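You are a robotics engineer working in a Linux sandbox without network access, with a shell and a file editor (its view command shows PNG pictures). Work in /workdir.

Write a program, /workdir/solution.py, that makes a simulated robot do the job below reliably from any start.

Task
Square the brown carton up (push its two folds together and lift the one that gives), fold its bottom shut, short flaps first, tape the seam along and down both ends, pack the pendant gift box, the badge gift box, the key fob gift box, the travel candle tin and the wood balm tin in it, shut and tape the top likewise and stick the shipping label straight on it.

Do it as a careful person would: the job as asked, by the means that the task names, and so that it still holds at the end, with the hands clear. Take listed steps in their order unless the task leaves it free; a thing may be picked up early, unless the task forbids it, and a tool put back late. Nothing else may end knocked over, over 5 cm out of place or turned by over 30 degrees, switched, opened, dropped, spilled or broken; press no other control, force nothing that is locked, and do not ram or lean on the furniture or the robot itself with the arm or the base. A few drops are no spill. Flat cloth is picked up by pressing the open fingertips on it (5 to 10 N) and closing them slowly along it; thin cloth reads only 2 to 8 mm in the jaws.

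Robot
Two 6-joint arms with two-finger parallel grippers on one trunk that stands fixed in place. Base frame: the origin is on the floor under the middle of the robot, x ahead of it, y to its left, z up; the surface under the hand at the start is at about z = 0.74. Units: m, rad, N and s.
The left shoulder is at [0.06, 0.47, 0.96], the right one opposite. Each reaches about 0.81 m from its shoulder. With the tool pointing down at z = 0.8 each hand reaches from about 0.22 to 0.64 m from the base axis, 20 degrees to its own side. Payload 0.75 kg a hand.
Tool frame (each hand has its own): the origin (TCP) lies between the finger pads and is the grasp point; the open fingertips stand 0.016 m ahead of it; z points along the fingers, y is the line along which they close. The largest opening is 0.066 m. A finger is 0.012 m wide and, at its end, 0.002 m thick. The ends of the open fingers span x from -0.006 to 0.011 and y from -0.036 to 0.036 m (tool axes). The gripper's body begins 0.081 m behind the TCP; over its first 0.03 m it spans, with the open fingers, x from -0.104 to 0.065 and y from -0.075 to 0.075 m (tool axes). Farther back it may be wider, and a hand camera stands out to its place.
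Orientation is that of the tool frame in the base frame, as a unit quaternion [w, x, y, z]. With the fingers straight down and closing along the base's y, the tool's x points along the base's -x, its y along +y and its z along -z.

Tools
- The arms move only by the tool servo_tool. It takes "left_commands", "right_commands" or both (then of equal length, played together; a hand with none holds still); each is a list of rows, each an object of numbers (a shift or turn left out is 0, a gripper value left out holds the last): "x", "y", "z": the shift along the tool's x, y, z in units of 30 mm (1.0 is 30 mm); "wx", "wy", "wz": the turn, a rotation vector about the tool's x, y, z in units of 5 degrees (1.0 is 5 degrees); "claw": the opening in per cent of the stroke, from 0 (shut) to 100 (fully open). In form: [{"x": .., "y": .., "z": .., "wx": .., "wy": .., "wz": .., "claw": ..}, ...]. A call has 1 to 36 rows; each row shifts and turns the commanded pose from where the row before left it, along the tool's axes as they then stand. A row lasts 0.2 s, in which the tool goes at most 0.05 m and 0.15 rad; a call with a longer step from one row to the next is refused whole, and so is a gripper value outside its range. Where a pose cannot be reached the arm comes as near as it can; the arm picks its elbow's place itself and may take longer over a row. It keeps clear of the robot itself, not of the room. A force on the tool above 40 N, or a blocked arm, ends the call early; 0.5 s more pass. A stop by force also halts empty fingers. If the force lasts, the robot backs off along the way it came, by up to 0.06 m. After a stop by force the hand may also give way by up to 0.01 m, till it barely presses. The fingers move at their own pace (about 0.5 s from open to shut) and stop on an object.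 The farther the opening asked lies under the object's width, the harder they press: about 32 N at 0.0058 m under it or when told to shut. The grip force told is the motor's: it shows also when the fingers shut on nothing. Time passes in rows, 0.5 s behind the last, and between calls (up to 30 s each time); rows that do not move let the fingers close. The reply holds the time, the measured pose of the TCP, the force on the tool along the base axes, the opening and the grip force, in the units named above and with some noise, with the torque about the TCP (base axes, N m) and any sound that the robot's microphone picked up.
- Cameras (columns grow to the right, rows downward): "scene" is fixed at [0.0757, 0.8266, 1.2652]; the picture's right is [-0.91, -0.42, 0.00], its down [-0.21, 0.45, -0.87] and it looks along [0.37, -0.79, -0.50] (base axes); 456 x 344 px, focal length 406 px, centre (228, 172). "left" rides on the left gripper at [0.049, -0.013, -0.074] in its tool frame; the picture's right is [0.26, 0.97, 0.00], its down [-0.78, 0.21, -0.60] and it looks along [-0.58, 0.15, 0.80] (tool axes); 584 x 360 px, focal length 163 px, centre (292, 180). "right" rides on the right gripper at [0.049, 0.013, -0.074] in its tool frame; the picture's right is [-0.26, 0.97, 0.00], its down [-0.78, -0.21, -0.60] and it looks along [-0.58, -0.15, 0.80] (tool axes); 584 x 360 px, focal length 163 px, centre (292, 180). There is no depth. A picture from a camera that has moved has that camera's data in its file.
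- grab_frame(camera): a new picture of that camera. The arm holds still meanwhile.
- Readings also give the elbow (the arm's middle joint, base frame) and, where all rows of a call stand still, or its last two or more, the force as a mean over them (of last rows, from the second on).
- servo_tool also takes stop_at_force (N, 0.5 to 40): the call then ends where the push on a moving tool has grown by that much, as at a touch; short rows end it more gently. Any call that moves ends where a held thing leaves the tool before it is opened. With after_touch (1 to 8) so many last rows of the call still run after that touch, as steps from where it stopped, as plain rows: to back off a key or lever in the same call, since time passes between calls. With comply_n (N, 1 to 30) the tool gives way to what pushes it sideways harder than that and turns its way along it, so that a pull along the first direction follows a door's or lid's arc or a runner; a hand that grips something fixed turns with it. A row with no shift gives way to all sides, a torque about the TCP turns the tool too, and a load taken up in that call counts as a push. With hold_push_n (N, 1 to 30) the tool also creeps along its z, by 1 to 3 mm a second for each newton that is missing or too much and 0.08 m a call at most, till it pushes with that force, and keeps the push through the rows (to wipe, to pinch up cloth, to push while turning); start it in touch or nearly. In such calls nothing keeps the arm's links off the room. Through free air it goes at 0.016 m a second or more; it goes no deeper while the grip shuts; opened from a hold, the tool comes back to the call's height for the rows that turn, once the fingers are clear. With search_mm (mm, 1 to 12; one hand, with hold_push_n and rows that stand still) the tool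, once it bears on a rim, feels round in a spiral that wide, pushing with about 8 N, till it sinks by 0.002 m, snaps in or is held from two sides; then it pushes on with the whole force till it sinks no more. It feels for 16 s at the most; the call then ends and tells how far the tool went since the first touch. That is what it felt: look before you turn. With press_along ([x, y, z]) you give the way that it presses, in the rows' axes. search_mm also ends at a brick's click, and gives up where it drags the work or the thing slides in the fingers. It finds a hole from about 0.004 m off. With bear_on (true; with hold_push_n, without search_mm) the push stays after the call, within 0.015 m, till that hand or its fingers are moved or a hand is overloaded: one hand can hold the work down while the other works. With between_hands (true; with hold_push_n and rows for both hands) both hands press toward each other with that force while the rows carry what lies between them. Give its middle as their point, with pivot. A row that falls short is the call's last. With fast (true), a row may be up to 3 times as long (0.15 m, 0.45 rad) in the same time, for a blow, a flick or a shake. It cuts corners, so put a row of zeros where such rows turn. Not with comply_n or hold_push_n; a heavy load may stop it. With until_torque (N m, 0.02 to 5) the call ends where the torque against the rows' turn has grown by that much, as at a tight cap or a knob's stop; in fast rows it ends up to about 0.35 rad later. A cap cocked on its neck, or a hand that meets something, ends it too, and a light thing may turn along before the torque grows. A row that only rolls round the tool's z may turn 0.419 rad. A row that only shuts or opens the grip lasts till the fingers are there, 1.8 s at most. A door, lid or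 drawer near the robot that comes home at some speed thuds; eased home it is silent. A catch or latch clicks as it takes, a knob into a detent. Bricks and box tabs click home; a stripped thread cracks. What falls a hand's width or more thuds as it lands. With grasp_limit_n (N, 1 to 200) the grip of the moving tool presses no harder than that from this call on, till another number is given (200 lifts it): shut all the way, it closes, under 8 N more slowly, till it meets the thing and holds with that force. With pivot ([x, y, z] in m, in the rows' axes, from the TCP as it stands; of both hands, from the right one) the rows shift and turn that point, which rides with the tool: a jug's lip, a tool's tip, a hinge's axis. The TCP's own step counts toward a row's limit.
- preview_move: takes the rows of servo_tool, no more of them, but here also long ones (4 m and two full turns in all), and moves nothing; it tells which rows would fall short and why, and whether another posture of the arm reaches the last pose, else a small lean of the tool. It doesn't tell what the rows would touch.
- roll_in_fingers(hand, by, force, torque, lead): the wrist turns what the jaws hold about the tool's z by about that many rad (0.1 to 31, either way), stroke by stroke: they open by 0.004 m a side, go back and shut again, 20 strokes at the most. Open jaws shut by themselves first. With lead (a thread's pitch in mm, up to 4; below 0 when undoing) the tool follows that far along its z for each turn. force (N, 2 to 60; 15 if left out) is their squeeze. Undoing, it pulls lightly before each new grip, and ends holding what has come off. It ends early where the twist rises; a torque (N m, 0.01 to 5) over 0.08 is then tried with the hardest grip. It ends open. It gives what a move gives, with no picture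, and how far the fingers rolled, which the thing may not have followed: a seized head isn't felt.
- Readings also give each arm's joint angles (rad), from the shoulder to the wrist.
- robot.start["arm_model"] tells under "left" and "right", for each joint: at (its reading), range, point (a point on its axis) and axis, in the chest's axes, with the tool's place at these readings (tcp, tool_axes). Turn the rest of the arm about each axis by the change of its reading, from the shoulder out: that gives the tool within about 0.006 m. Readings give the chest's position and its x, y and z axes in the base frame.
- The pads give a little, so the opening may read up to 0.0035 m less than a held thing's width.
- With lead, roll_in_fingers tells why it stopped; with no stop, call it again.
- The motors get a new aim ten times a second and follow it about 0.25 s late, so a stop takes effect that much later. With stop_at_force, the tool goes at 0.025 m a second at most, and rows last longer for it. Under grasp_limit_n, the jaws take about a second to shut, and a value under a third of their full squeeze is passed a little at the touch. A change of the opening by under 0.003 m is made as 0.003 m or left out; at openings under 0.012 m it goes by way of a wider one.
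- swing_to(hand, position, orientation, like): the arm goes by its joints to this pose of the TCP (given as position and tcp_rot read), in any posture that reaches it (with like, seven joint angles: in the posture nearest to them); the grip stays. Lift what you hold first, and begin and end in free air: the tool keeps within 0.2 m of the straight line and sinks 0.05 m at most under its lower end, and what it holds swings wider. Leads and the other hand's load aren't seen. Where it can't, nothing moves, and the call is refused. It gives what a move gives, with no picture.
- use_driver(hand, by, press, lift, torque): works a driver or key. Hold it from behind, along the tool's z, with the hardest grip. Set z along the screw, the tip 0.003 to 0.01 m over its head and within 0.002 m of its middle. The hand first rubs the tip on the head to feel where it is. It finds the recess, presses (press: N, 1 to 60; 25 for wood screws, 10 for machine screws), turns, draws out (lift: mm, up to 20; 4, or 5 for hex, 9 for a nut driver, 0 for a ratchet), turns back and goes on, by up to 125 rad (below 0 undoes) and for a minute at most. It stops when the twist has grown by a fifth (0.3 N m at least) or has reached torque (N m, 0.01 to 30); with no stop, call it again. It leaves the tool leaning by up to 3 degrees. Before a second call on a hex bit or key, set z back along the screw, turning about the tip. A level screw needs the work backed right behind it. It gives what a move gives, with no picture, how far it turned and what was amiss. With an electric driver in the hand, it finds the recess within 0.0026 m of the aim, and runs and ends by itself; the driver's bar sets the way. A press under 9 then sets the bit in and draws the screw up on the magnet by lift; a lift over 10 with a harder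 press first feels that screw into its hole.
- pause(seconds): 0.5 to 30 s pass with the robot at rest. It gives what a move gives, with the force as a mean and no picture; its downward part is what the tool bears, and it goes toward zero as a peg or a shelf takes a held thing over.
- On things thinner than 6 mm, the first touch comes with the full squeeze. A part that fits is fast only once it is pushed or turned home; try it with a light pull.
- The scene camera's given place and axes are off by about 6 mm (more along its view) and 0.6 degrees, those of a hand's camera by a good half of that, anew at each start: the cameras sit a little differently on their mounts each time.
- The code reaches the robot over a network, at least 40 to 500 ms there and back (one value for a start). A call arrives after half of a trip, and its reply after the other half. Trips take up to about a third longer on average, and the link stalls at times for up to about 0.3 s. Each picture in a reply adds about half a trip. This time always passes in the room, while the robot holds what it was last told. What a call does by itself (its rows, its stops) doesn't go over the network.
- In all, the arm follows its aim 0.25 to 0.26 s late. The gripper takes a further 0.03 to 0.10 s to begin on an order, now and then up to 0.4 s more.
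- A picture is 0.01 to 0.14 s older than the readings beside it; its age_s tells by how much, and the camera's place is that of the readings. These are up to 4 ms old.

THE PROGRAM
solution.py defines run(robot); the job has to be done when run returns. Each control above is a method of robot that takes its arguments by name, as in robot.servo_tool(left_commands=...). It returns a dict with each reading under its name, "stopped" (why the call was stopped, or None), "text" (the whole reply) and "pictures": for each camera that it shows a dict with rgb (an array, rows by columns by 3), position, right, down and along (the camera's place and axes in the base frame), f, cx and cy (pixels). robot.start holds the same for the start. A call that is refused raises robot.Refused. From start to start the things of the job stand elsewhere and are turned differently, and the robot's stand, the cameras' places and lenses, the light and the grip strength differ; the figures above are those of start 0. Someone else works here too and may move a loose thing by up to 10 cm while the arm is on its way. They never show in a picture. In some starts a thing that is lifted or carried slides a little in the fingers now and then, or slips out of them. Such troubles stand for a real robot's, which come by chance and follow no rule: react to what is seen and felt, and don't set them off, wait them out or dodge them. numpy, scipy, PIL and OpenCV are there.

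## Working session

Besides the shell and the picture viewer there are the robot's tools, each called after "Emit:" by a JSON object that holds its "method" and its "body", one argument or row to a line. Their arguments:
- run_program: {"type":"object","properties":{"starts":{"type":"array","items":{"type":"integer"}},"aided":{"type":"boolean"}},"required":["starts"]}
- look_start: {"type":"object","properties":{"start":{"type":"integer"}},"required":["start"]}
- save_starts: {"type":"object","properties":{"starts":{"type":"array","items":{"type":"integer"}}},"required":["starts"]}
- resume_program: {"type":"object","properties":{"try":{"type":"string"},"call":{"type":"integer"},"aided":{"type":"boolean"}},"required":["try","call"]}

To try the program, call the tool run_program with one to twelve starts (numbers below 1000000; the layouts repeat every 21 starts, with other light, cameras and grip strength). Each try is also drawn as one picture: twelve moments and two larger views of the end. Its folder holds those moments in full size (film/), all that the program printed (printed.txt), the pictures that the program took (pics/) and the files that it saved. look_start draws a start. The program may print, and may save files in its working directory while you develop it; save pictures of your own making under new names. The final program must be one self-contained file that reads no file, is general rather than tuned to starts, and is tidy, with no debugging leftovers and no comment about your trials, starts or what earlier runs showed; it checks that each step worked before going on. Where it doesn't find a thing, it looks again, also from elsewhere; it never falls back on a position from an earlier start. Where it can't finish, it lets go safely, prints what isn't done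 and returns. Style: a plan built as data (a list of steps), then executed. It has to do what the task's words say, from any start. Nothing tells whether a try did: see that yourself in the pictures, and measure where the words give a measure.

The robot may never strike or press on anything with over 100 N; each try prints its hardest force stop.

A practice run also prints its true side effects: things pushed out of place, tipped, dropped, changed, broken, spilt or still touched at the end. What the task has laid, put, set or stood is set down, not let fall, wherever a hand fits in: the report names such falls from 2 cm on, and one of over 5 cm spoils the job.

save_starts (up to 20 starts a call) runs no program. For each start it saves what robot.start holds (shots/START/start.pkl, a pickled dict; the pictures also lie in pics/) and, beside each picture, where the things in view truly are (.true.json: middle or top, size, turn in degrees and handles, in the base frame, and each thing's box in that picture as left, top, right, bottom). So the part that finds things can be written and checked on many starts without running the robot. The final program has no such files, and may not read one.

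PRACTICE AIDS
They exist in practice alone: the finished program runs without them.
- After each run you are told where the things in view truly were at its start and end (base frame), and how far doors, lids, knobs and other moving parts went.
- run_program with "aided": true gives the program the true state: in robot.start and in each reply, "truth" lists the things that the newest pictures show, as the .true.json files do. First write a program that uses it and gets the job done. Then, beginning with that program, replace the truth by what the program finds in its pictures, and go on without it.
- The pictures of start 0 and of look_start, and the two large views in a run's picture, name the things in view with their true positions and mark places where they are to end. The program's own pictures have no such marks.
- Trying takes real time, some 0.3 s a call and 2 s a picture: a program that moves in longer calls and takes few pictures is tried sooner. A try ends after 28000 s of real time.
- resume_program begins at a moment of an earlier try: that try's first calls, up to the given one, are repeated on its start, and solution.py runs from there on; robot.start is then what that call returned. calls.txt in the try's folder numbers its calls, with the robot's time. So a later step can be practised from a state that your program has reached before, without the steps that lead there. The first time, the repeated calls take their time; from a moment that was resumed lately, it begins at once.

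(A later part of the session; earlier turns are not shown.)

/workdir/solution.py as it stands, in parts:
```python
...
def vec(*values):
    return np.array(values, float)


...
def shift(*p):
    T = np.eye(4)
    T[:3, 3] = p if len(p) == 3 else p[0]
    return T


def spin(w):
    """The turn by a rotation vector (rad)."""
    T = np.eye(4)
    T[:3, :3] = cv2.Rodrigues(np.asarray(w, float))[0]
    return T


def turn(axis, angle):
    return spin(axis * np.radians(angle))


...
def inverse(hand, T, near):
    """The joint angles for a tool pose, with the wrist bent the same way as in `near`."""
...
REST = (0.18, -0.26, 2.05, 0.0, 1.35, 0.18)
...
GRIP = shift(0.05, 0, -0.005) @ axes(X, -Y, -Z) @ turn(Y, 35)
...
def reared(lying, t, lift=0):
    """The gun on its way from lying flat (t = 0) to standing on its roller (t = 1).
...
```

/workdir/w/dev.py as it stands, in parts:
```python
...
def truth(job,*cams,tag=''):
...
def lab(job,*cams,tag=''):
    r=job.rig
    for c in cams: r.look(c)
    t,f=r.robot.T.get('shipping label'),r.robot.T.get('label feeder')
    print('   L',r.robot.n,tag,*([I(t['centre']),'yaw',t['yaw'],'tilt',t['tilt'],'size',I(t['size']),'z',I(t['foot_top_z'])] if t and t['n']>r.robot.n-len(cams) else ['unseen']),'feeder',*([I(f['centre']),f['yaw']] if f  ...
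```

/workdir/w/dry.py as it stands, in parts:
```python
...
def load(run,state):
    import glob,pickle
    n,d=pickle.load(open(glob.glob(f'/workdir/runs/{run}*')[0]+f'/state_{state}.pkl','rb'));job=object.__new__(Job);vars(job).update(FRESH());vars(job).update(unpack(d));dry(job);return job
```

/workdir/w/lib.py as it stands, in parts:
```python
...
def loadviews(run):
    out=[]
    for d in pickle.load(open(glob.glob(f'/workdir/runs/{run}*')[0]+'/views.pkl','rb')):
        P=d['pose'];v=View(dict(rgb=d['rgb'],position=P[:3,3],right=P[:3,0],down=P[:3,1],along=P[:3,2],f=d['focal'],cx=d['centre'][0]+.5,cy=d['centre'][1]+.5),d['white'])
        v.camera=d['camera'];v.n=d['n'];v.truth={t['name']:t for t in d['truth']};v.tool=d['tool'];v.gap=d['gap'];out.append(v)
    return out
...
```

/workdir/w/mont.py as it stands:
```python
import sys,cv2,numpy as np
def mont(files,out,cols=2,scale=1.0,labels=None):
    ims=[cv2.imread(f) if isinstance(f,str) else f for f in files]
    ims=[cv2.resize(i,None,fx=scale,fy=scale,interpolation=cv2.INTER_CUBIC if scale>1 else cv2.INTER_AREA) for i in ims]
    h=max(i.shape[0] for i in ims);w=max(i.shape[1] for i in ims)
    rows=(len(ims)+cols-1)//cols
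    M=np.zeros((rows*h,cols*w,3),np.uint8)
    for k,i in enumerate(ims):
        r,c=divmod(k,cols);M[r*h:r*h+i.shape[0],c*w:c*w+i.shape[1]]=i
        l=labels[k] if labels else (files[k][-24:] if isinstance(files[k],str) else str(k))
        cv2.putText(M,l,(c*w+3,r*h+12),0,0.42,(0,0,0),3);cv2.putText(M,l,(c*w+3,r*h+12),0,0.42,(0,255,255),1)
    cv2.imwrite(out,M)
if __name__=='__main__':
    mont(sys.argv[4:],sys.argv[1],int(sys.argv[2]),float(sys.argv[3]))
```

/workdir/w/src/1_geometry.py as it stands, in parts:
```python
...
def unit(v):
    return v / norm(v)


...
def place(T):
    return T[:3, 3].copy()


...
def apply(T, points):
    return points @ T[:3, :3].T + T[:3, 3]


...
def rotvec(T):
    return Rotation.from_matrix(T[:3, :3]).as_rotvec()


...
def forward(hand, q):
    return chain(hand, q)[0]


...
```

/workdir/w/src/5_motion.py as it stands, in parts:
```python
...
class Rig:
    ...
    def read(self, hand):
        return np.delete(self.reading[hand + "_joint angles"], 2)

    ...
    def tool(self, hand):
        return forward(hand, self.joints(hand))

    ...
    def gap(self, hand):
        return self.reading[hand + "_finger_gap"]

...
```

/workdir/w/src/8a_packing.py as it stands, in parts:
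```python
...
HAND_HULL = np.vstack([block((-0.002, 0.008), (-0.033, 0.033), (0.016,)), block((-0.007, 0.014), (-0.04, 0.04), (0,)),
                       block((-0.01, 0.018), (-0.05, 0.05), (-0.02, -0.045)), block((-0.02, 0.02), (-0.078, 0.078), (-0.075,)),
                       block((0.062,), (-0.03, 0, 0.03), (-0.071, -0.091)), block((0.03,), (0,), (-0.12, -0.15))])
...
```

```bash
cd /workdir; cat > w/gunseq.py <<'E'
exec(open('/workdir/w/lib.py').read())
from scipy.optimize import least_squares
for run in sys.argv[1:]:
    print(run)
    for v in loadviews(run):
        g=v.truth.get('red tape gun')
        if not g or v.camera!='right' or v.gap['right']>.04: continue
        T=inv(v.tool['right']);c,h=apply(T,np.array(g['centre'])),apply(T,np.array(g['handles'][0]))
        d=unit(c-h)
        print(v.n,'handle in tool',(h*1e3).round(),'pitch %.1f yaw %.1f'%(np.degrees(np.arctan2(d[2],d[0])),np.degrees(np.arcsin(d[1]))),'gap %.1f'%(v.gap['right']*1e3),'tool',(place(v.tool['right'])*1e3).round())
E
python3 w/gunseq.py 089_start1 089_start2 089_start6
```

```text
089_start1
38 handle in tool [  24. -232.  103.] pitch 174.6 yaw 14.3 gap 0.0 tool [ 381. -125.  945.]
131 handle in tool [-39.  -1. -34.] pitch 35.0 yaw -10.1 gap 21.9 tool [ 408. -303.  764.]
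134 handle in tool [-38.   1. -34.] pitch 37.2 yaw -10.7 gap 21.9 tool [ 470. -307.  957.]
138 handle in tool [-33.   1. -32.] pitch 36.1 yaw -10.3 gap 21.9 tool [ 643. -278.  946.]
148 handle in tool [-34.   2. -32.] pitch 36.4 yaw -11.0 gap 21.9 tool [ 653. -285.  953.]
154 handle in tool [-34.   1. -32.] pitch 36.0 yaw -10.0 gap 21.9 tool [ 653. -285.  962.]
166 handle in tool [-34.   2. -36.] pitch 37.0 yaw -10.6 gap 21.9 tool [ 520. -161. 1127.]
179 handle in tool [-33.   2. -36.] pitch 37.2 yaw -10.4 gap 21.9 tool [ 462. -107. 1128.]
187 handle in tool [-34.  -1. -41.] pitch 37.4 yaw -10.4 gap 21.9 tool [ 221.  116. 1034.]
199 handle in tool [-34.  -1. -40.] pitch 37.3 yaw -8.9 gap 22.1 tool [ 219.  115. 1020.]
208 handle in tool [-33.  -3. -40.] pitch 37.7 yaw -7.7 gap 22.1 tool [ 223.  113. 1005.]
219 handle in tool [-35.  -6. -39.] pitch 35.8 yaw -4.8 gap 22.8 tool [235. 106. 992.]
221 handle in tool [-37.  -9. -37.] pitch 33.4 yaw -0.9 gap 23.9 tool [241. 100. 998.]
223 handle in tool [-37. -10. -37.] pitch 31.7 yaw 1.1 gap 24.8 tool [ 248.   95. 1008.]
089_start2
44 handle in tool [ -27. -231.  105.] pitch 175.0 yaw 14.2 gap 0.0 tool [ 380. -127.  946.]
129 handle in tool [-38.   1. -34.] pitch 35.0 yaw -9.6 gap 21.9 tool [ 457. -300.  763.]
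132 handle in tool [-36.  -0. -37.] pitch 36.9 yaw -10.4 gap 21.9 tool [ 516. -306.  957.]
136 handle in tool [-37.  -0. -36.] pitch 37.1 yaw -9.9 gap 21.9 tool [ 645. -281.  951.]
142 handle in tool [-37.   1. -36.] pitch 37.0 yaw -9.9 gap 21.9 tool [ 653. -288.  953.]
152 handle in tool [-38.   1. -37.] pitch 37.2 yaw -10.2 gap 21.9 tool [ 652. -287.  965.]
161 handle in tool [-36.  -2. -37.] pitch 37.2 yaw -10.6 gap 21.9 tool [ 521. -162. 1122.]
174 handle in tool [-36.  -2. -38.] pitch 37.9 yaw -10.5 gap 21.9 tool [ 462. -108. 1125.]
182 handle in tool [-33.  -2. -37.] pitch 37.6 yaw -10.2 gap 21.9 tool [ 224.  115. 1034.]
192 handle in tool [-33.  -4. -36.] pitch 37.3 yaw -8.6 gap 21.9 tool [ 222.  113. 1019.]
202 handle in tool [-33.  -5. -37.] pitch 37.7 yaw -8.0 gap 22.0 tool [224. 112. 999.]
089_start6
38 handle in tool [  25. -231.  103.] pitch 175.0 yaw 14.2 gap 0.0 tool [ 382. -125.  944.]
46 handle in tool [  26. -231.  104.] pitch 174.8 yaw 14.2 gap 0.0 tool [ 383. -127.  946.]
125 handle in tool [-37.   1. -33.] pitch 35.0 yaw -10.8 gap 21.9 tool [ 407. -305.  763.]
128 handle in tool [-37.  -1. -35.] pitch 37.9 yaw -10.7 gap 21.9 tool [ 469. -310.  959.]
132 handle in tool [-40.   1. -33.] pitch 37.6 yaw -10.0 gap 21.9 tool [ 644. -281.  943.]
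142 handle in tool [-40.   3. -32.] pitch 37.4 yaw -10.9 gap 21.9 tool [ 651. -288.  954.]
148 handle in tool [-40.   4. -34.] pitch 37.6 yaw -11.0 gap 21.9 tool [ 652. -288.  965.]
158 handle in tool [-39.   1. -35.] pitch 37.9 yaw -11.2 gap 21.9 tool [ 519. -165. 1119.]
171 handle in tool [-39.   1. -36.] pitch 38.1 yaw -10.9 gap 21.9 tool [ 459. -108. 1125.]
181 handle in tool [-36.  -2. -35.] pitch 38.5 yaw -10.6 gap 21.9 tool [ 219.  112. 1033.]
194 handle in tool [-36.  -4. -36.] pitch 38.7 yaw -8.2 gap 22.0 tool [ 220.  113. 1015.]
204 handle in tool [-36.  -4. -35.] pitch 38.6 yaw -8.3 gap 22.0 tool [ 224.  109. 1004.]
214 handle in tool [-36.  -7. -35.] pitch 38.7 yaw -6.1 gap 22.4 tool [230. 104. 989.]
217 handle in tool [-37.  -8. -34.] pitch 37.0 yaw -3.7 gap 23.2 tool [237. 101. 994.]
219 handle in tool [-39. -10. -33.] pitch 34.7 yaw -1.5 gap 23.8 tool [242.  98. 999.]
221 handle in tool [-39. -11. -32.] pitch 33.4 yaw 0.1 gap 24.7 tool [ 245.   95. 1002.]
```

```bash
cd /workdir; cat > w/lg.py <<'E'
exec(open('/workdir/w/lib.py').read())
run,a,b=sys.argv[1],int(sys.argv[2]),int(sys.argv[3]);hs=sys.argv[4] if len(sys.argv)>4 else 'lr'
d=glob.glob(f'/workdir/runs/{run}*')[0]
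tm={int(l.split()[0]):float(l.split()[1]) for l in open(d+'/calls.txt') if l[0].isdigit()}
for e in pickle.load(open(d+'/log.pkl','rb')):
    if a<=e['n']<=b and e['h'][0] in hs:
        T=forward(e['h'],e['got']);G=forward(e['h'],e['q'])
        print(e['n'],tm.get(e['n']),e['h'][0],(place(T)*1e3).round(),'miss',((place(T)-place(G))*1e3).round(),np.degrees(rotvec(T@inv(G))).round(1),'push',np.round(e['push'],0),'F',np.round(e['F'],0),e.get('gap',''))
E
python3 w/lg.py 089_start2 180 220 r; python3 w/lg.py 089_start1 205 232 r; ls runs/089_start2/film; cat runs/089_start2/printed.txt | head -12
```

```text
180 297.6 r [ 223.  116. 1040.] miss [ 2. -1.  2.] [ 0.2  0.5 -0.7] push [0. 0. 0.] F [  1. -13.  -5.] 
181 298.4 r [ 224.  115. 1034.] miss [ 2. -1.  2.] [-0.1  0.  -0.7] push [0. 0. 0.] F [-2. 11. -3.] 
183 299.3 r [ 226.  114. 1028.] miss [ 3. -0. -4.] [-0.8  0.3 -0.5] push [0. 0. 0.] F [-1. 16. -5.] 
184 300.1 r [ 223.  114. 1030.] miss [ 1. -1. -2.] [-0.3  0.2 -0.2] push [0. 0. 0.] F [-0. 16. -5.] 
185 300.9 r [ 222.  114. 1032.] miss [ 0. -0. -0.] [-0.1  0.1 -0.1] push [0. 0. 0.] F [-0. 10. -6.] 
186 302.1 r [ 227.  110. 1032.] miss [-1.  1.  0.] [0.6 0.2 0. ] push [ 1. -1. -0.] F [-2. 16. -5.] 
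187 302.9 r [ 228.  109. 1032.] miss [-1.  0.  0.] [ 0.5 -0.1  0. ] push [ 1. -1. -0.] F [-3. 14. -5.] 
188 303.7 r [ 228.  109. 1032.] miss [-0. -0. -1.] [ 0.4 -0.2  0. ] push [ 2. -2. -0.] F [-3. 17. -5.] 
189 304.4 r [ 228.  108. 1032.] miss [-0. -1. -0.] [ 0.3 -0.4  0.1] push [ 3. -3. -0.] F [-4. 16. -4.] 
190 305.4 r [ 223.  112. 1037.] miss [ 0. -2.  5.] [ 0.7 -0.  -0.1] push [0. 0. 0.] F [  1. -11.  -5.] 
191 306.6 r [ 222.  113. 1019.] miss [ 0. -1.  6.] [ 0.7 -0.4  0. ] push [0. 0. 0.] F [ 0.  1. -2.] 
193 307.6 r [ 224.  112. 1017.] miss [-0. -1.  1.] [ 0.4 -0.4  0.1] push [0. 0. 0.] F [ 0.  1. -8.] 
194 308.4 r [ 225.  113. 1020.] miss [2. 0. 4.] [ 0.5 -0.1 -0. ] push [0. 0. 0.] F [  1. -10.  -4.] 
195 309.2 r [ 225.  113. 1016.] miss [ 1. -0.  0.] [-0.1  0.2 -0.2] push [0. 0. 0.] F [ 0. -8. -3.] 
196 310.4 r [ 229.  109. 1011.] miss [-1.  1. -5.] [-0.6  0.5 -0. ] push [ 1. -1. -0.] F [-1. 13. -6.] 
197 311.4 r [ 228.  108. 1011.] miss [-2.  0. -5.] [-0.1  0.2 -0.1] push [ 1. -1. -0.] F [-3. 11. -7.] 
198 312.1 r [ 228.  108. 1011.] miss [-2.  0. -5.] [-0.1  0.2 -0.2] push [ 2. -2. -0.] F [-2. 10. -7.] 
199 312.9 r [ 228.  107. 1012.] miss [-1. -0. -4.] [-0.2  0.1 -0.3] push [ 3. -3. -0.] F [-3.  7. -6.] 
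200 313.9 r [ 225.  111. 1017.] miss [ 1. -2.  1.] [ 0.2  0.3 -0.2] push [0. 0. 0.] F [  1. -11.  -5.] 
201 314.9 r [224. 112. 999.] miss [ 0. -1.  2.] [ 0.   0.4 -0.1] push [0. 0. 0.] F [-1.  1. -1.] 
203 315.9 r [224. 111. 993.] miss [-0. -1. -4.] [-0.5  0.2 -0.1] push [0. 0. 0.] F [-1. 14. -5.] 
204 316.7 r [224. 112. 995.] miss [-0. -0. -3.] [-0.2  0.2 -0.1] push [0. 0. 0.] F [ 0.  1. -8.] 
205 317.6 r [224. 112. 998.] miss [-0.  0.  0.] [0.  0.  0.1] push [0. 0. 0.] F [-0. 10. -6.] 
206 318.8 r [229. 107. 998.] miss [-1.  1.  0.] [ 0.5 -0.   0. ] push [ 1. -1. -0.] F [-3. 14. -5.] 
207 319.5 r [229. 107. 998.] miss [-1.  1.  0.] [ 0.5 -0.   0. ] push [ 1. -1. -0.] F [-3. 10. -7.] 
208 320.3 r [229. 107. 999.] miss [-1.  0.  1.] [ 0.5 -0.   0. ] push [ 2. -2. -0.] F [-2.  6. -6.] 
209 321.3 r [ 226.  111. 1005.] miss [ 1. -0.  7.] [ 0.5 -0.2 -0.2] push [0. 0. 0.] F [  0. -11.  -4.] 
210 323.7 r [ 259.   79. 1041.] miss [-0.  1.  2.] [-0.  -0.2 -0.1] push [0. 0. 0.] F [-0. 12. -4.] 
211 325.7 r [ 260.   77. 1141.] miss [ 1. -2.  2.] [ 0.5 -0.3 -0.1] push [0. 0. 0.] F [ -1. -10.  -7.] 
215 335.6 r [ 575. -219. 1139.] miss [-1. -2.  4.] [ 0.2 -0.7 -0.1] push [0. 0. 0.] F [-9. -3. -8.] 
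219 343.0 r [ 521. -302.  966.] miss [3. 1. 8.] [ 0.2 -1.4  0.7] push [0. 0. 0.] F [ 0. -0.  3.] 
205 347.7 r [ 226.  107. 1018.] miss [-1. -2.  1.] [ 0.6  0.1 -0.2] push [ 3. -3. -0.] F [-3.  7. -6.] 
206 349.0 r [ 222.  112. 1023.] miss [ 1. -2.  6.] [0.9 0.1 0.1] push [0. 0. 0.] F [  1. -12.  -5.] 
207 350.2 r [ 223.  113. 1005.] miss [ 1. -1.  7.] [0.7 0.  0.1] push [0. 0. 0.] F [ 0.  1. -1.] 
209 351.4 r [ 223.  113. 1005.] miss [ 0. -1.  6.] [ 0.6 -0.   0.2] push [0. 0. 0.] F [ 0. -5. -4.] 
210 352.4 r [ 223.  113. 1002.] miss [ 0. -1.  3.] [0.3 0.  0.2] push [0. 0. 0.] F [  2. -10.  -5.] 
211 353.5 r [223. 114. 998.] miss [ 1.  0. -0.] [ 0.1 -0.  -0.6] push [0. 0. 0.] F [ 1. -7. -4.] 
212 354.8 r [229. 109. 991.] miss [ 0.  1. -7.] [-0.3  0.3 -0.3] push [ 1. -1. -0.] F [-2. 15. -6.] 
213 355.7 r [229. 108. 991.] miss [ 0.  0. -7.] [-0.3  0.3 -0.4] push [ 1. -1. -0.] F [-0.  4. -7.] 
214 356.6 r [229. 109. 992.] miss [ 0.  1. -6.] [-0.2  0.3 -0.4] push [ 2. -2. -0.] F [-2.  7. -7.] 
215 357.7 r [229. 108. 991.] miss [ 0. -0. -7.] [-0.5  0.2 -0.3] push [ 3. -3. -0.] F [-4. 14. -7.] 
216 358.6 r [229. 107. 992.] miss [ 1. -1. -6.] [-0.4 -0.1 -0.5] push [ 4. -3. -0.] F [-4. 12. -5.] 
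217 359.6 r [230. 107. 992.] miss [ 2. -1. -6.] [-0.4 -0.1 -0.6] push [ 4. -4. -0.] F [-4.  6. -4.] 
218 360.5 r [235. 106. 992.] miss [ 7. -3. -6.] [-0.4 -0.1 -1. ] push [ 5. -5. -0.] F [-4.  9. -5.] 
220 362.2 r [241. 100. 998.] miss [ 6. -3. -8.] [-1.1 -0.2 -1. ] push [ 6. -5. -0.] F [-6. 15. -6.] 
222 364.0 r [ 248.   95. 1008.] miss [ 5. -1. -6.] [-0.1  0.2 -1.2] push [ 7. -6. -0.] F [-6. 16. -6.] 
224 365.5 r [ 244.   98. 1018.] miss [ 1. -0.  0.] [ 0.5  0.2 -0.2] push [0. 0. 0.] F [  1. -10.  -4.] 
225 368.0 r [ 281.   64. 1044.] miss [-2.  2. -2.] [-0.3  0.2 -0. ] push [0. 0. 0.] F [ 1. 10. -5.] 
226 370.1 r [ 284.   64. 1141.] miss [ 1.  2. -6.] [-0.4  0.4 -0.1] push [0. 0. 0.] F [-1. -3. -9.] 
227 371.5 r [ 284.   63. 1176.] miss [ 1.  1. -1.] [ 0.2  0.3 -0. ] push [0. 0. 0.] F [ -2. -11.  -9.] 
231 381.8 r [ 600. -234. 1126.] miss [-0. -2.  2.] [ 0.2 -0.1 -0.6] push [0. 0. 0.] F [-10.  -1.  -7.] 
00_0s.png
01_27s.png
02_56s.png
03_79s.png
04_97s.png
05_124s.png
06_163s.png
07_200s.png
08_256s.png
09_317s.png
10_380s.png
11_436s.png
 [0] >> 41  front [0.48, 0.103, 0.742] yaw -25.0 tilt 0 est [480.7 104.9 742. ] -25.5 2 w 2.0
 m0.82 m0.83 m0.83 [1] >> 69  front [0.416, -0.016, 0.742] yaw -1.0 tilt 0 est [416.8 -13.4 742. ] -0.6 77 w 77.7
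 m0.92 [2] >> 84  c 384,-3,866 y-3 e 1,3,-0 -0.5 w 91.9
   crease [(7.8, 14.0), (8.0, 20.9)] m0.90 [3] >> 101  c 420,-83,866 y46 e 3,2,-0 1.4 w 88.1 lb 96 rb 96
 m0.89 [4] >> 113  c 420,-81,866 y46 e 3,2,-0 1.3 w 87.4 lb 96 fb 46 bb 46 rb 96
   seam [ 1.  2. -2.]f1 f3 f1 f4 f4 f3     # 216 STOP row 9 (right hand): the held thing left the tool; the commanded pose is no
Could not tape the bottom: the tape gun is not in the hand as it should be.
   FAILED at call 220 ['tape:1411', 'lay_strip:1382', 'put_gun_back:1238', 'see_gun:1209']
 >> 221  c 420,-81,866 y46 e 3,2,-0 1.5 w 87.5 lb 96 rb 96
 m0.68 m0.67 m0.66 m0.67 m0.69 m0.69 m0.67 m0.68 m0.76   seam [-1.  2. -2.]Could not tape the bottom: the red tape gun is not to be found.
   FAILED at call 255 ['tape:1411', 'lay_strip:1365', 'take_gun:1216', 'approach:934', 'locate:927', 'search:923']
 >> 256  c 420,-84,866 y45 e 4,4,-0 1.5 w 87.5 lb 96
```

View /workdir/runs/089_start2/film.png

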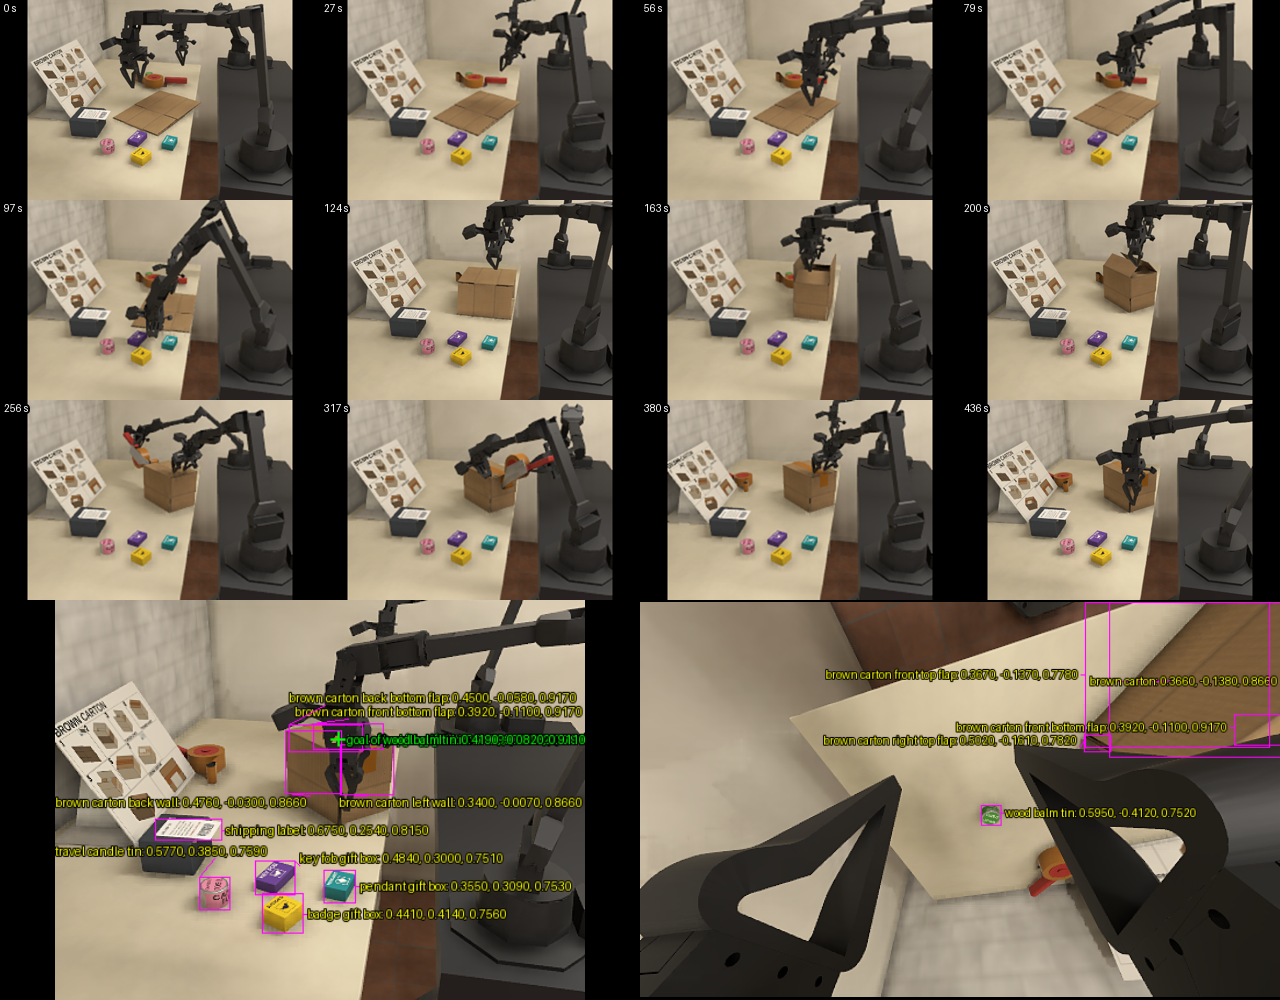

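```bash
cd /workdir; python3 w/lg.py 089_start3 324 342 l; python3 w/lg.py 089_start8 349 368 l;  python3 w/lg.py 089_start0 268 283 l; python3 - <<'E'
exec(open('/workdir/w/lib.py').read())
for v in loadviews('089_start0'):
    if 268<v.n<300: print(v.n,v.camera,v.truth.get('pendant gift box',{}).get('centre'))
E
```

```text
325 605.2 l [324.  47. 969.] miss [-0. -0. -1.] [-0.  -0.1 -0.2] push [0. 0. 0.] F [ 6. -6. -0.] 
326 611.8 l [ 329.  421. 1001.] miss [-0. -0.  1.] [-0.1 -0.3 -0. ] push [0. 0. 0.] F [ 4. -1.  2.] 
327 615.5 l [444. 337. 842.] miss [1. 0. 0.] [0.2 0.1 0. ] push [0. 0. 0.] F [-4.  3.  0.] 
329 617.2 l [443. 336. 806.] miss [-1.  0. -0.] [ 0.1  0.3 -0.1] push [0. 0. 0.] F [ 1. -0.  2.] 
330 619.0 l [442. 330. 766.] miss [-1. -5.  4.] [-0.1 -0.7  0.7] push [0. 0. 0.] F [-1. -1.  2.] 
331 620.0 l [441. 332. 758.] miss [-2. -3. -4.] [ 0.1  0.5 -1.6] push [0. 0. 0.] F [-2. -2.  6.] 
332 621.0 l [440. 332. 758.] miss [-3. -3. -3.] [ 0.2  0.8 -1.5] push [0. 0. 0.] F [-3. -3. -4.] 
333 622.0 l [441. 332. 762.] miss [-2. -4.  1.] [-0.   0.2 -0.6] push [0. 0. 0.] F [-4. -7. -3.] 
334 624.1 l [444. 337. 764.] miss [1. 1. 2.] [ 0.  -0.   0.1] push [0. 0. 0.] F [-3. -3. -0.] 
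335 625.7 l [448. 345. 793.] miss [5. 9. 2.] [ 0.1 -0.3  1.8] push [0. 0. 0.] F [ 1. -0. -5.] 
336 628.1 l [447. 347. 954.] miss [ 4. 11.  2.] [-0.2 -0.3  1.8] push [0. 0. 0.] F [ 1. -1. -3.] 
338 638.2 l [334.  46. 970.] miss [ 1. -1.  0.] [-0.1 -0.4  0.2] push [0. 0. 0.] F [-4.  5. -0.] 
339 640.2 l [333.  47. 886.] miss [0. 0. 1.] [-0.  -0.  -0.2] push [0. 0. 0.] F [-6.  7. -0.] 
349 567.4 l [395. 299. 842.] miss [-1.  1.  1.] [ 0.1  0.1 -0.6] push [0. 0. 0.] F [-4.  3.  2.] 
351 568.5 l [391. 300. 806.] miss [-2.  2. -0.] [-0.   0.2  0.1] push [0. 0. 0.] F [ 2. -0.  3.] 
352 569.4 l [394. 296. 807.] miss [ 1. -1.  1.] [ 0.2 -0.2  0. ] push [0. 0. 0.] F [-2.  2.  2.] 
353 570.1 l [390. 298. 805.] miss [-2. -0. -2.] [ 0.1  0.3 -0.1] push [0. 0. 0.] F [ 4. -3. -2.] 
354 570.9 l [393. 297. 808.] miss [ 0. -1.  1.] [-0.3 -0.2 -0.1] push [0. 0. 0.] F [ 1. -1. -4.] 
355 572.5 l [391. 300. 762.] miss [-1.  2.  1.] [ 0.2  0.2 -0.1] push [0. 0. 0.] F [-4.  3.  3.] 
356 573.2 l [397. 296. 763.] miss [ 4. -2.  1.] [-0.4 -0.4 -0.2] push [0. 0. 0.] F [-4.  2.  2.] 
357 574.2 l [392. 299. 760.] miss [-1.  1. -1.] [0.  0.1 0.1] push [0. 0. 0.] F [ 2. -2. -1.] 
358 575.0 l [393. 298. 762.] miss [0. 1. 0.] [ 0.2 -0.   0.1] push [0. 0. 0.] F [-2.  0. -2.] 
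359 576.8 l [396. 296. 763.] miss [ 3. -2.  1.] [-0.  -0.5  0.1] push [0. 0. 0.] F [ 4. -2.  0.] 
360 578.3 l [394. 297. 793.] miss [ 1. -1.  2.] [0.  0.  0.2] push [0. 0. 0.] F [ 2. -1. -5.] 
361 580.5 l [392. 297. 954.] miss [-1. -1.  2.] [-0.4 -0.1 -0.3] push [0. 0. 0.] F [ 0. -0. -3.] 
363 590.2 l [334.  43. 973.] miss [0. 1. 3.] [-0.4 -0.3  0.1] push [0. 0. 0.] F [-5.  6. -1.] 
364 592.2 l [333.  44. 888.] miss [-1.  1.  3.] [-0.1  0.   0.2] push [0. 0. 0.] F [-7.  8. -1.] 
365 593.0 l [334.  44. 886.] miss [-0.  1.  1.] [ 0.1  0.1 -0. ] push [0. 0. 0.] F [-6.  9. -1.] 
366 593.7 l [335.  41. 885.] miss [ 1. -1.  0.] [-0.1 -0.  -0.2] push [0. 0. 0.] F [-7.  8. -1.] 
367 594.6 l [334.  44. 880.] miss [-0.  1. -5.] [0.5 0.  0.1] push [0. 0. 0.] F [  8. -10.  -2.] 
268 554.0 l [ 353.  248. 1045.] miss [-0.  1.  0.] [-0.4  0.3 -0.2] push [0. 0. 0.] F [ 5. -4.  1.] 
272 560.7 l [303. 302. 840.] miss [-2.  2. -2.] [0.  0.3 0. ] push [0. 0. 0.] F [-1. -0.  3.] 
274 562.7 l [302. 304. 805.] miss [-2.  2. -2.] [ 0.3  0.3 -0.3] push [0. 0. 0.] F [ 1. -1.  3.] 
275 564.0 l [306. 300. 807.] miss [ 2. -2.  1.] [-0.2 -0.1 -0. ] push [0. 0. 0.] F [ 1. -1. -1.] 
276 565.1 l [303. 303. 806.] miss [-1.  1. -0.] [-0.1  0.1 -0.1] push [0. 0. 0.] F [ 3. -4. -3.] 
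277 566.3 l [304. 302. 807.] miss [-0.  1. -0.] [-0.1  0.1 -0.2] push [0. 0. 0.] F [-3.  3.  2.] 
278 568.2 l [301. 304. 760.] miss [-3.  3. -2.] [0.3 0.3 0. ] push [0. 0. 0.] F [-1.  2.  2.] 
279 569.4 l [306. 300. 762.] miss [ 2. -2.  0.] [-0.1 -0.2 -0. ] push [0. 0. 0.] F [-1.  2. -2.] 
280 570.6 l [304. 302. 764.] miss [0. 0. 2.] [-0.1 -0.1  0.1] push [0. 0. 0.] F [ 3. -3. -4.] 
281 571.7 l [303. 302. 760.] miss [-1.  1. -1.] [ 0.  -0.1  0.2] push [0. 0. 0.] F [-2.  1.  2.] 
282 576.2 l [304. 301. 759.] miss [-0. -0. -2.] [ 0.  -0.1  0.1] push [0. 0. 0.] F [-1. -1.  1.] 
269 left [0.305, 0.301, 0.753]
270 right [0.305, 0.301, 0.753]
271 scene [0.305, 0.301, 0.753]
273 left [0.305, 0.301, 0.753]
283 scene [0.281, 0.254, 0.753]
299 left [0.281, 0.254, 0.753]
```

```bash
cd /workdir; cat /tmp/d.py; cat w/dry.py 2>/dev/null | head -120
```

```text
exec(open('/workdir/w/dry.py').read()); job=load(sys.argv[1],sys.argv[2])
for name,a,*args in PLAN[int(sys.argv[3] if len(sys.argv)>3 else sys.argv[2]):S.LAST+1]:
    print(name)
    try: a(job,*args)
    except Trouble as e:
        import traceback;print('TROUBLE',e,[f.lineno for f in traceback.extract_tb(e.__traceback__)])

if hasattr(S,'extra'):
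    try: S.extra(job)
    except Trouble as e:
        import traceback;print('TROUBLE',e,[f.lineno for f in traceback.extract_tb(e.__traceback__)])
if len(sys.argv)>4: print(apply(job.rig.goal('right').pose,BODY).round(3)[4::4]*1e3)
"""dry run of solution.py's plan on an ideal robot: checks reach, clearance"""
import sys,io,contextlib
sys.path.insert(0,'/workdir');sys.path.insert(0,'/workdir/w')
import solution as S,numpy as np
from solution import *
BODY=np.vstack([block((-.002,.008),(-.002,.002),(.016,)),block((-.02,.02),(-.078,.078),(-.071,-.096)),block((.04,.062),(-.03,.03),(-.071,-.091)),block((-.115,0),(-.02,.02),(-.094,-.139)),block((-.03,.03),(-.03,.03),(-.2,))])
SEEN=[];LOW=.76;NOM={'red tape gun':shift(.357,-.308,.769)@turn(Z,5)}
def TRY(f,*a):
    try: f(*a)
    except AttributeError: pass
import itertools
from scipy.spatial import cKDTree
SG=np.array(list(itertools.product((1,-1),repeat=6)))
def phantom(h,q):
    T,p,l=chain(h,q);return norm(np.linalg.solve(np.c_[np.cross(l,place(T)-p),l],(SG*FRICTION*STIFFNESS).T)[:3],axis=0).max()
import json,glob
LAY={}
for n_ in range(5):
    T_={t['name']:t for f in glob.glob(f'/workdir/shots/{n_}/pics/*.true.json') for t in json.load(open(f))['things']}
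    L_={k:(shift(vec(*t['centre']))@turn(Z,t['yaw']),vec(*t['size'])/2) for k,t in T_.items() if 'carton' not in k and 'feeder' not in k}
    L_['feeder']=(L_['shipping label'][0]@shift(0,.026,-.038),vec(.06,.059,.0375))
    G_=shift(.407 if n_==2 else .357,-.308,.769)@turn(Z,5);L_['gun']=(G_@shift(.006,0,0),vec(.064,.016,.016))
    for a_ in(0,30,60): L_[f'gun roll{a_}']=(G_@shift(.129,.026,0)@turn(Z,a_),vec(.046,.046,.029))
    L_['gun head']=(G_@shift(.2,-.012,0),vec(.047,.034,.029));LAY[n_]=L_
def dense(xs,ys,zs): return block(*[np.linspace(a,b,2+int(abs(b-a)/.012)) for a,b in(xs,ys,zs)])
DENSE=np.vstack([dense((-.02,.02),(-.078,.078),(-.071,-.096)),dense((.04,.062),(-.03,.03),(-.071,-.091)),dense((-.115,0),(-.02,.02),(-.094,-.139)),dense((-.03,.03),(-.03,.03),(-.096,-.2))])
def fingers(g): return np.vstack([block((-.002-.012*t,.008+.012*t),(s*g/2,s*(g/2+.002+.022*min(1,2*t))),(.016-.087*t,)) for s in(1,-1) for t in np.linspace(0,1,8)])
import os
CLAW={'left':.066,'right':.066};SKIP=set(os.environ.get('SKIP','').split());ONLY=[int(c) for c in os.environ.get('ONLY','01234')]
def boardgap(job,h,Q):
    P=np.vstack([apply(forward(h,q),DENSE) for q in Q]);m=1
    for B in job.carton.boards():
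        E=np.array([B[4]-B[0],B[2]-B[0],B[1]-B[0]]);L=norm(E,axis=1);d=abs((P-B.mean(0))@(E/L[:,None]).T)-L/2;m=min(m,(norm(np.maximum(d,0),axis=1)+np.minimum(d.max(1),0)).min())
    return m
def near(h,Q):
    P=np.vstack([apply(forward(h,q),np.vstack([DENSE,fingers(CLAW[h])])) for q in Q]);P=P[P[:,2]<.83];o={}
    for n in ONLY:
        for k,(T,half) in LAY[n].items():
            if len(P) and not any(s in k for s in SKIP):
                d=abs(apply(inv(T),P))-half;d=(norm(np.maximum(d,0),axis=1)+np.minimum(d.max(1),0)).min()
                if d<min(float(os.environ.get("NEAR",.008)),o.get(k[:5],(1,))[0]): o[k[:5]]=(d,n)
    return ' '.join(f'{k}@{n}:{d*1e3:.0f}' for k,(d,n) in o.items())
def dry(job,verbose=True):
    rig=job.rig;rig.robot=type('R',(),dict(n=0,log=[],Refused=KeyError,T={}))()
    def play(self,tracks,claw=None,**o):
        out=[]
        for h,t in tracks.items():
            for q,g in t: self.arms[h].command(q,g)
            Q=np.array([q for q,g in t]);B=np.vstack([apply(forward(h,q),BODY[4:]) for q in Q]);r=max(norm(apply(forward(h,q),-Z*.2)-SHOULDER[h]) for q in Q)
            ph=max(phantom(h,q) for q in Q);m=min((Q-JOINT_LOW).min(),(JOINT_HIGH-Q).min());slab=B[B[:,0]<.165]
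            w=[t_ for t_,c in((f'reach {r:.3f} phantom {ph:.0f}',ph>31),(f'margin {m:.2f}',m<.15),(f'q5 {abs(Q[:,4]).min():.2f}',abs(Q[:,4]).min()<.2),(f'low {B[:,2].min():.3f}',B[:,2].min()<LOW),('slab %.3f'%slab[:,2].min() if len(slab) else '',len(slab)>0 and slab[:,2].min()<.87),(f'far {B[:,0].max():.2f}',B[:,0].max()>.66 and abs(B[B[:,0]>.66][:,1]).min()<.22)) if c]
            c=claw.get(h) if isinstance(claw,dict) else claw
            if c is not None: CLAW[h]=c*.00066
            nr=near(h,Q);w+=[nr] if nr else []
            if os.environ.get('BOARD') and boardgap(job,h,Q)<.016: w.append('board %.0f'%(boardgap(job,h,Q)*1e3))
            if w: out.append(f"{h} {len(t)} rows to {place(t[-1][1].pose)*1e3} q {Q[-1].round(2).tolist()} "+' '.join(w))
            self.reading=dict(self.reading);self.reading[h+'_joint angles']=np.insert(Q[-1]-self.arms[h].offset,2,0)
        n=max(len(t) for t in tracks.values());PT=lambda h,k:apply(forward(h,tracks[h][k][0] if h in tracks else self.arms[h].q),np.vstack([DENSE,fingers(CLAW[h])]))
        d=min(cKDTree(PT('left',k)).query(PT('right',k))[0].min() for k in range(n))
        if d<.04: out.append(f'hands {d:.3f}')
        L=[f.lineno for f in __import__('traceback').extract_stack() if f.filename.endswith('solution.py')][:-1]
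        if out and (L not in SEEN or os.environ.get('BOARD') or os.environ.get('ALL')): SEEN.append(L);print('  line',L,*out)
    def swing(self,h,q): self.arms[h].anchor(q)
    Rig.play=play;Rig.swing=swing;Rig.look=lambda s,c:None;Rig.call=lambda *a,**k:None
    NOM.update({k:T for k,(T,h) in LAY[ONLY[-1]].items() if k.endswith(('box','tin','label'))});job.places.update(NOM);S.fit_world=lambda *a,**k:Fit(np.zeros(len(a[3])),0,99,1);S.holds=lambda *a:True;Thing.match=lambda s,v,p,*a:(1,p)
    S.approach=lambda job,hand,th,above: (job.rig.travel({hand:above(NOM[th.name])}),job.places.update({th.name:NOM[th.name]}),NOM[th.name])[2];Rig.gap=lambda s,h:.02
    Thing.shows=lambda *a:True;S.lab=S.item=S.st=S.truth=S.gun=S.see_gun=S.checkpoint=lambda *a,**k:None;S.is_taped0=S.is_taped;S.is_taped=lambda job:(TRY(S.is_taped0,job),True)[1];S.track=lambda *a,**k:[]
def load(run,state):
    import glob,pickle
    n,d=pickle.load(open(glob.glob(f'/workdir/runs/{run}*')[0]+f'/state_{state}.pkl','rb'));job=object.__new__(Job);vars(job).update(FRESH());vars(job).update(unpack(d));dry(job);return job
```

```bash
cd /workdir; python3 - <<'E'
exec(open('/workdir/w/lib.py').read())
for run,a,b in (('089_start3',336,338),('089_start8',361,363),('089_start0',366,370)):
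    L=[e for e in pickle.load(open(f'runs/{run}/log.pkl','rb')) if e['h']=='left' and a<=e['n']<=b]
    for e in L: print(run,e['n'],e['q'],place(forward('left',e['q'])))
    if len(L)==2:
        for t in np.linspace(0,1,11):
            q=L[0]['q']*(1-t)+L[1]['q']*t;T=forward('left',q);print('   ',place(T),T[:3,2],T[:3,0], 'low',apply(T,HAND_HULL)[:,2].min())
E
```

```text
089_start3 336 [ 0.51  0.29  1.6  -0.36  1.41  2.03] [0.44 0.34 0.95]
089_start3 338 [ 0.78  0.49  1.27  0.58  1.4  -2.56] [0.33 0.05 0.97]
    [0.44 0.34 0.95] [ 0.05  0.37 -0.93] [-0.13 -0.92 -0.37] low 0.933709496196386
    [0.44 0.31 0.95] [ 0.02  0.29 -0.96] [-0.57 -0.79 -0.25] low 0.9240841986832755
    [0.43 0.28 0.94] [-0.01  0.21 -0.98] [-0.88 -0.47 -0.09] low 0.9198771920679188
    [0.42 0.25 0.94] [-0.05  0.13 -0.99] [-1.   -0.04  0.05] low 0.9200884115257151
    [0.41 0.22 0.94] [-0.09  0.05 -0.99] [-0.91  0.41  0.1 ] low 0.9234485753456616
    [0.4  0.19 0.94] [-0.13 -0.03 -0.99] [-0.63  0.78  0.06] low 0.9206866057750571
    [0.39 0.16 0.94] [-0.18 -0.11 -0.98] [-0.22  0.97 -0.07] low 0.920679886992666
    [0.38 0.13 0.95] [-0.23 -0.19 -0.96] [ 0.22  0.94 -0.24] low 0.9248728648705729
    [0.36 0.1  0.95] [-0.27 -0.26 -0.93] [ 0.61  0.7  -0.38] low 0.9346742422605321
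    [0.35 0.07 0.96] [-0.32 -0.33 -0.89] [ 0.86  0.3  -0.42] low 0.9374007783893977
    [0.33 0.05 0.97] [-0.37 -0.39 -0.84] [ 0.93 -0.16 -0.34] low 0.939896931209584
089_start8 361 [ 0.64  0.24  1.67 -0.32  1.46  2.24] [0.39 0.3  0.95]
089_start8 363 [ 0.79  0.52  1.23  0.57  1.42 -2.58] [0.33 0.04 0.97]
    [0.39 0.3  0.95] [ 0.02  0.37 -0.93] [-0.04 -0.93 -0.37] low 0.933709496196386
    [0.39 0.27 0.95] [-0.02  0.3  -0.95] [-0.5  -0.83 -0.25] low 0.9245540264331656
    [0.38 0.25 0.94] [-0.06  0.22 -0.97] [-0.84 -0.54 -0.07] low 0.920977232055445
    [0.38 0.22 0.94] [-0.1   0.15 -0.98] [-0.99 -0.1   0.08] low 0.9217241028172389
    [0.38 0.19 0.94] [-0.13  0.07 -0.99] [-0.92  0.37  0.15] low 0.9259628525785512
    [0.37 0.17 0.94] [-0.17 -0.01 -0.98] [-0.64  0.76  0.11] low 0.9230515876795958
    [0.36 0.14 0.95] [-0.21 -0.09 -0.97] [-0.23  0.97 -0.04] low 0.9227475671683039
    [0.36 0.12 0.95] [-0.25 -0.16 -0.95] [ 0.22  0.95 -0.22] low 0.9263039342048596
    [0.35 0.09 0.96] [-0.29 -0.24 -0.93] [ 0.62  0.69 -0.37] low 0.9356875818970064
    [0.34 0.07 0.96] [-0.33 -0.31 -0.89] [ 0.87  0.27 -0.42] low 0.93866706037505
    [0.33 0.04 0.97] [-0.37 -0.37 -0.85] [ 0.93 -0.2  -0.32] low 0.9399407924519567
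089_start0 366 [ 0.3   0.43  2.19  0.78  0.54 -1.95] [0.37 0.3  0.76]
089_start0 367 [ 0.3   0.43  2.19  0.78  0.54 -1.95] [0.37 0.3  0.76]
089_start0 368 [ 0.3   0.34  2.19  0.68  0.61 -1.84] [0.37 0.3  0.79]
089_start0 369 [ 0.3  -0.01  2.01  0.42  1.07 -1.47] [0.37 0.3  0.95]
089_start0 370 [ 0.78  0.49  1.27  0.58  1.4  -2.56] [0.33 0.05 0.97]
```

```bash
cd /workdir; python3 - <<'E'
exec(open('/workdir/w/lib.py').read())
ims=[];lab=[]
for run,ns in (('089_start1',(187,199,208,219,232)),('089_start6',(181,194,204,214,229)),('089_start2',(182,192,202,221,221))):
    V={v.n:v for v in loadviews(run)}
    for n in ns:
        v=V[n]
        if v.camera=='scene': im=cv2.resize(v.rgb[70:200,190:360,::-1],(340,260),interpolation=cv2.INTER_CUBIC)
        else: im=v.rgb[::-1,::-1,::-1][60:320,120:460].copy()
        ims.append(im);lab.append(f'{run[4:]} {n}')
mont(ims,'/workdir/w/a.png',5,.9,lab)
E
```

```text
(no output)
```

View /workdir/w/a.png

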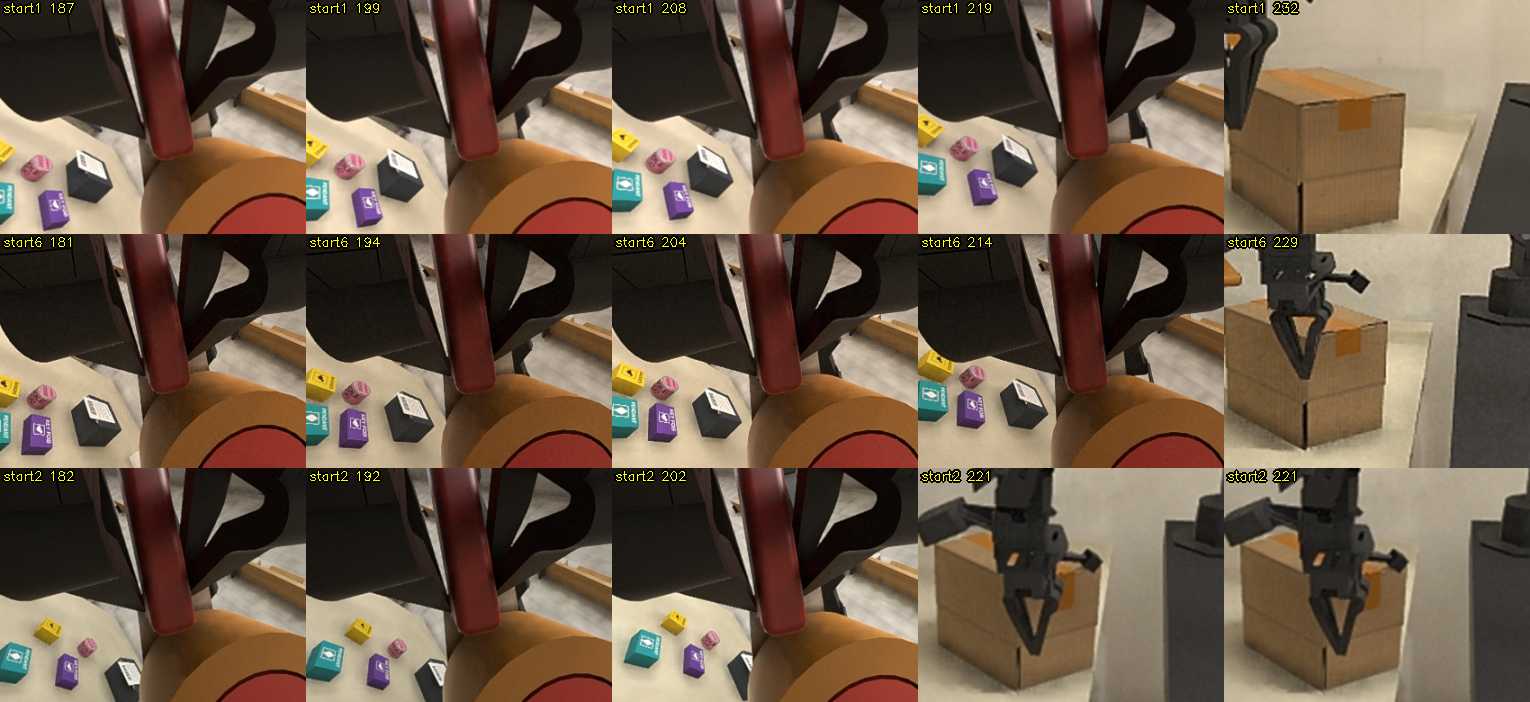

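```bash
cd /workdir; for d in runs/089*; do echo $d $(stat -c %y $d/solution.py $d/state_1.pkl $d/film.png | cut -c12-19); done; nproc; python3 - <<'E'
exec(open('/workdir/w/lib.py').read())
lying=shift(.357,-.308,.769)@turn(Z,5)
for name,ly in (('nom',lying),('l2',shift(.407,-.308,.769)@turn(Z,5))):
  for yaw in (0,5,10,15,-5):
    g=spin(-Z*np.radians(yaw))@inv(GRIP)
    T=reared(ly,1,.05)@inv(g)
    print(name,yaw,inverse('right',T,vec(*REST)),np.degrees(np.arcsin(g[1,0])).round())
L=[e for e in pickle.load(open('runs/089_start1/log.pkl','rb')) if e['h']=='right' and 130<=e['n']<=232]
for e in L:
    if e['n'] in (133,135,136,137,165,186,225,226,231): print(e['n'],e['q'])
E
```

```text
runs/089_start0 13:41:45 13:43:14 00:00:00
runs/089_start1 13:41:13 13:42:38 00:00:00
runs/089_start2 13:41:06 13:42:37 00:00:00
runs/089_start3 13:41:11 13:42:53 00:00:00
runs/089_start6 13:41:46 13:43:04 00:00:00
runs/089_start8 13:41:08 13:42:25 00:00:00
2
nom 0 [ 0.08  0.2   1.84  0.84  1.05 -2.74] 0.0
nom 5 [ 0.08  0.2   1.84  0.84  1.05 -2.66] -4.0
nom 10 [ 0.08  0.2   1.84  0.84  1.05 -2.57] -8.0
nom 15 [ 0.08  0.2   1.84  0.84  1.05 -2.48] -12.0
nom -5 [ 0.08  0.2   1.84  0.84  1.05 -2.83] 4.0
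l2 0 [ 0.08  0.32  1.65  0.82  1.06 -2.66] 0.0
l2 5 [ 0.08  0.32  1.65  0.82  1.06 -2.57] -4.0
l2 10 [ 0.08  0.32  1.65  0.82  1.06 -2.48] -8.0
l2 15 [ 0.08  0.32  1.65  0.82  1.06 -2.39] -12.0
l2 -5 [ 0.08  0.32  1.65  0.82  1.06 -2.74] 4.0
133 [ 0.07  0.21  1.83  0.86  1.07 -2.78]
135 [ 0.33  0.21  1.33  0.57  0.78 -0.72]
136 [-0.01  0.87  1.01  1.31  1.27 -0.74]
137 [ 0.01  0.82  1.11  1.33  1.24 -0.78]
165 [ 0.5   0.13  1.46  0.41  0.68 -0.52]
186 [ 1.62  0.74  1.   -1.3   1.33  0.54]
225 [ 1.42  0.36  1.47 -1.13  0.87  0.78]
226 [ 1.42  0.32  1.19 -0.94  1.03  0.45]
231 [ 0.24  0.31  1.25  0.73  0.85 -0.92]
```

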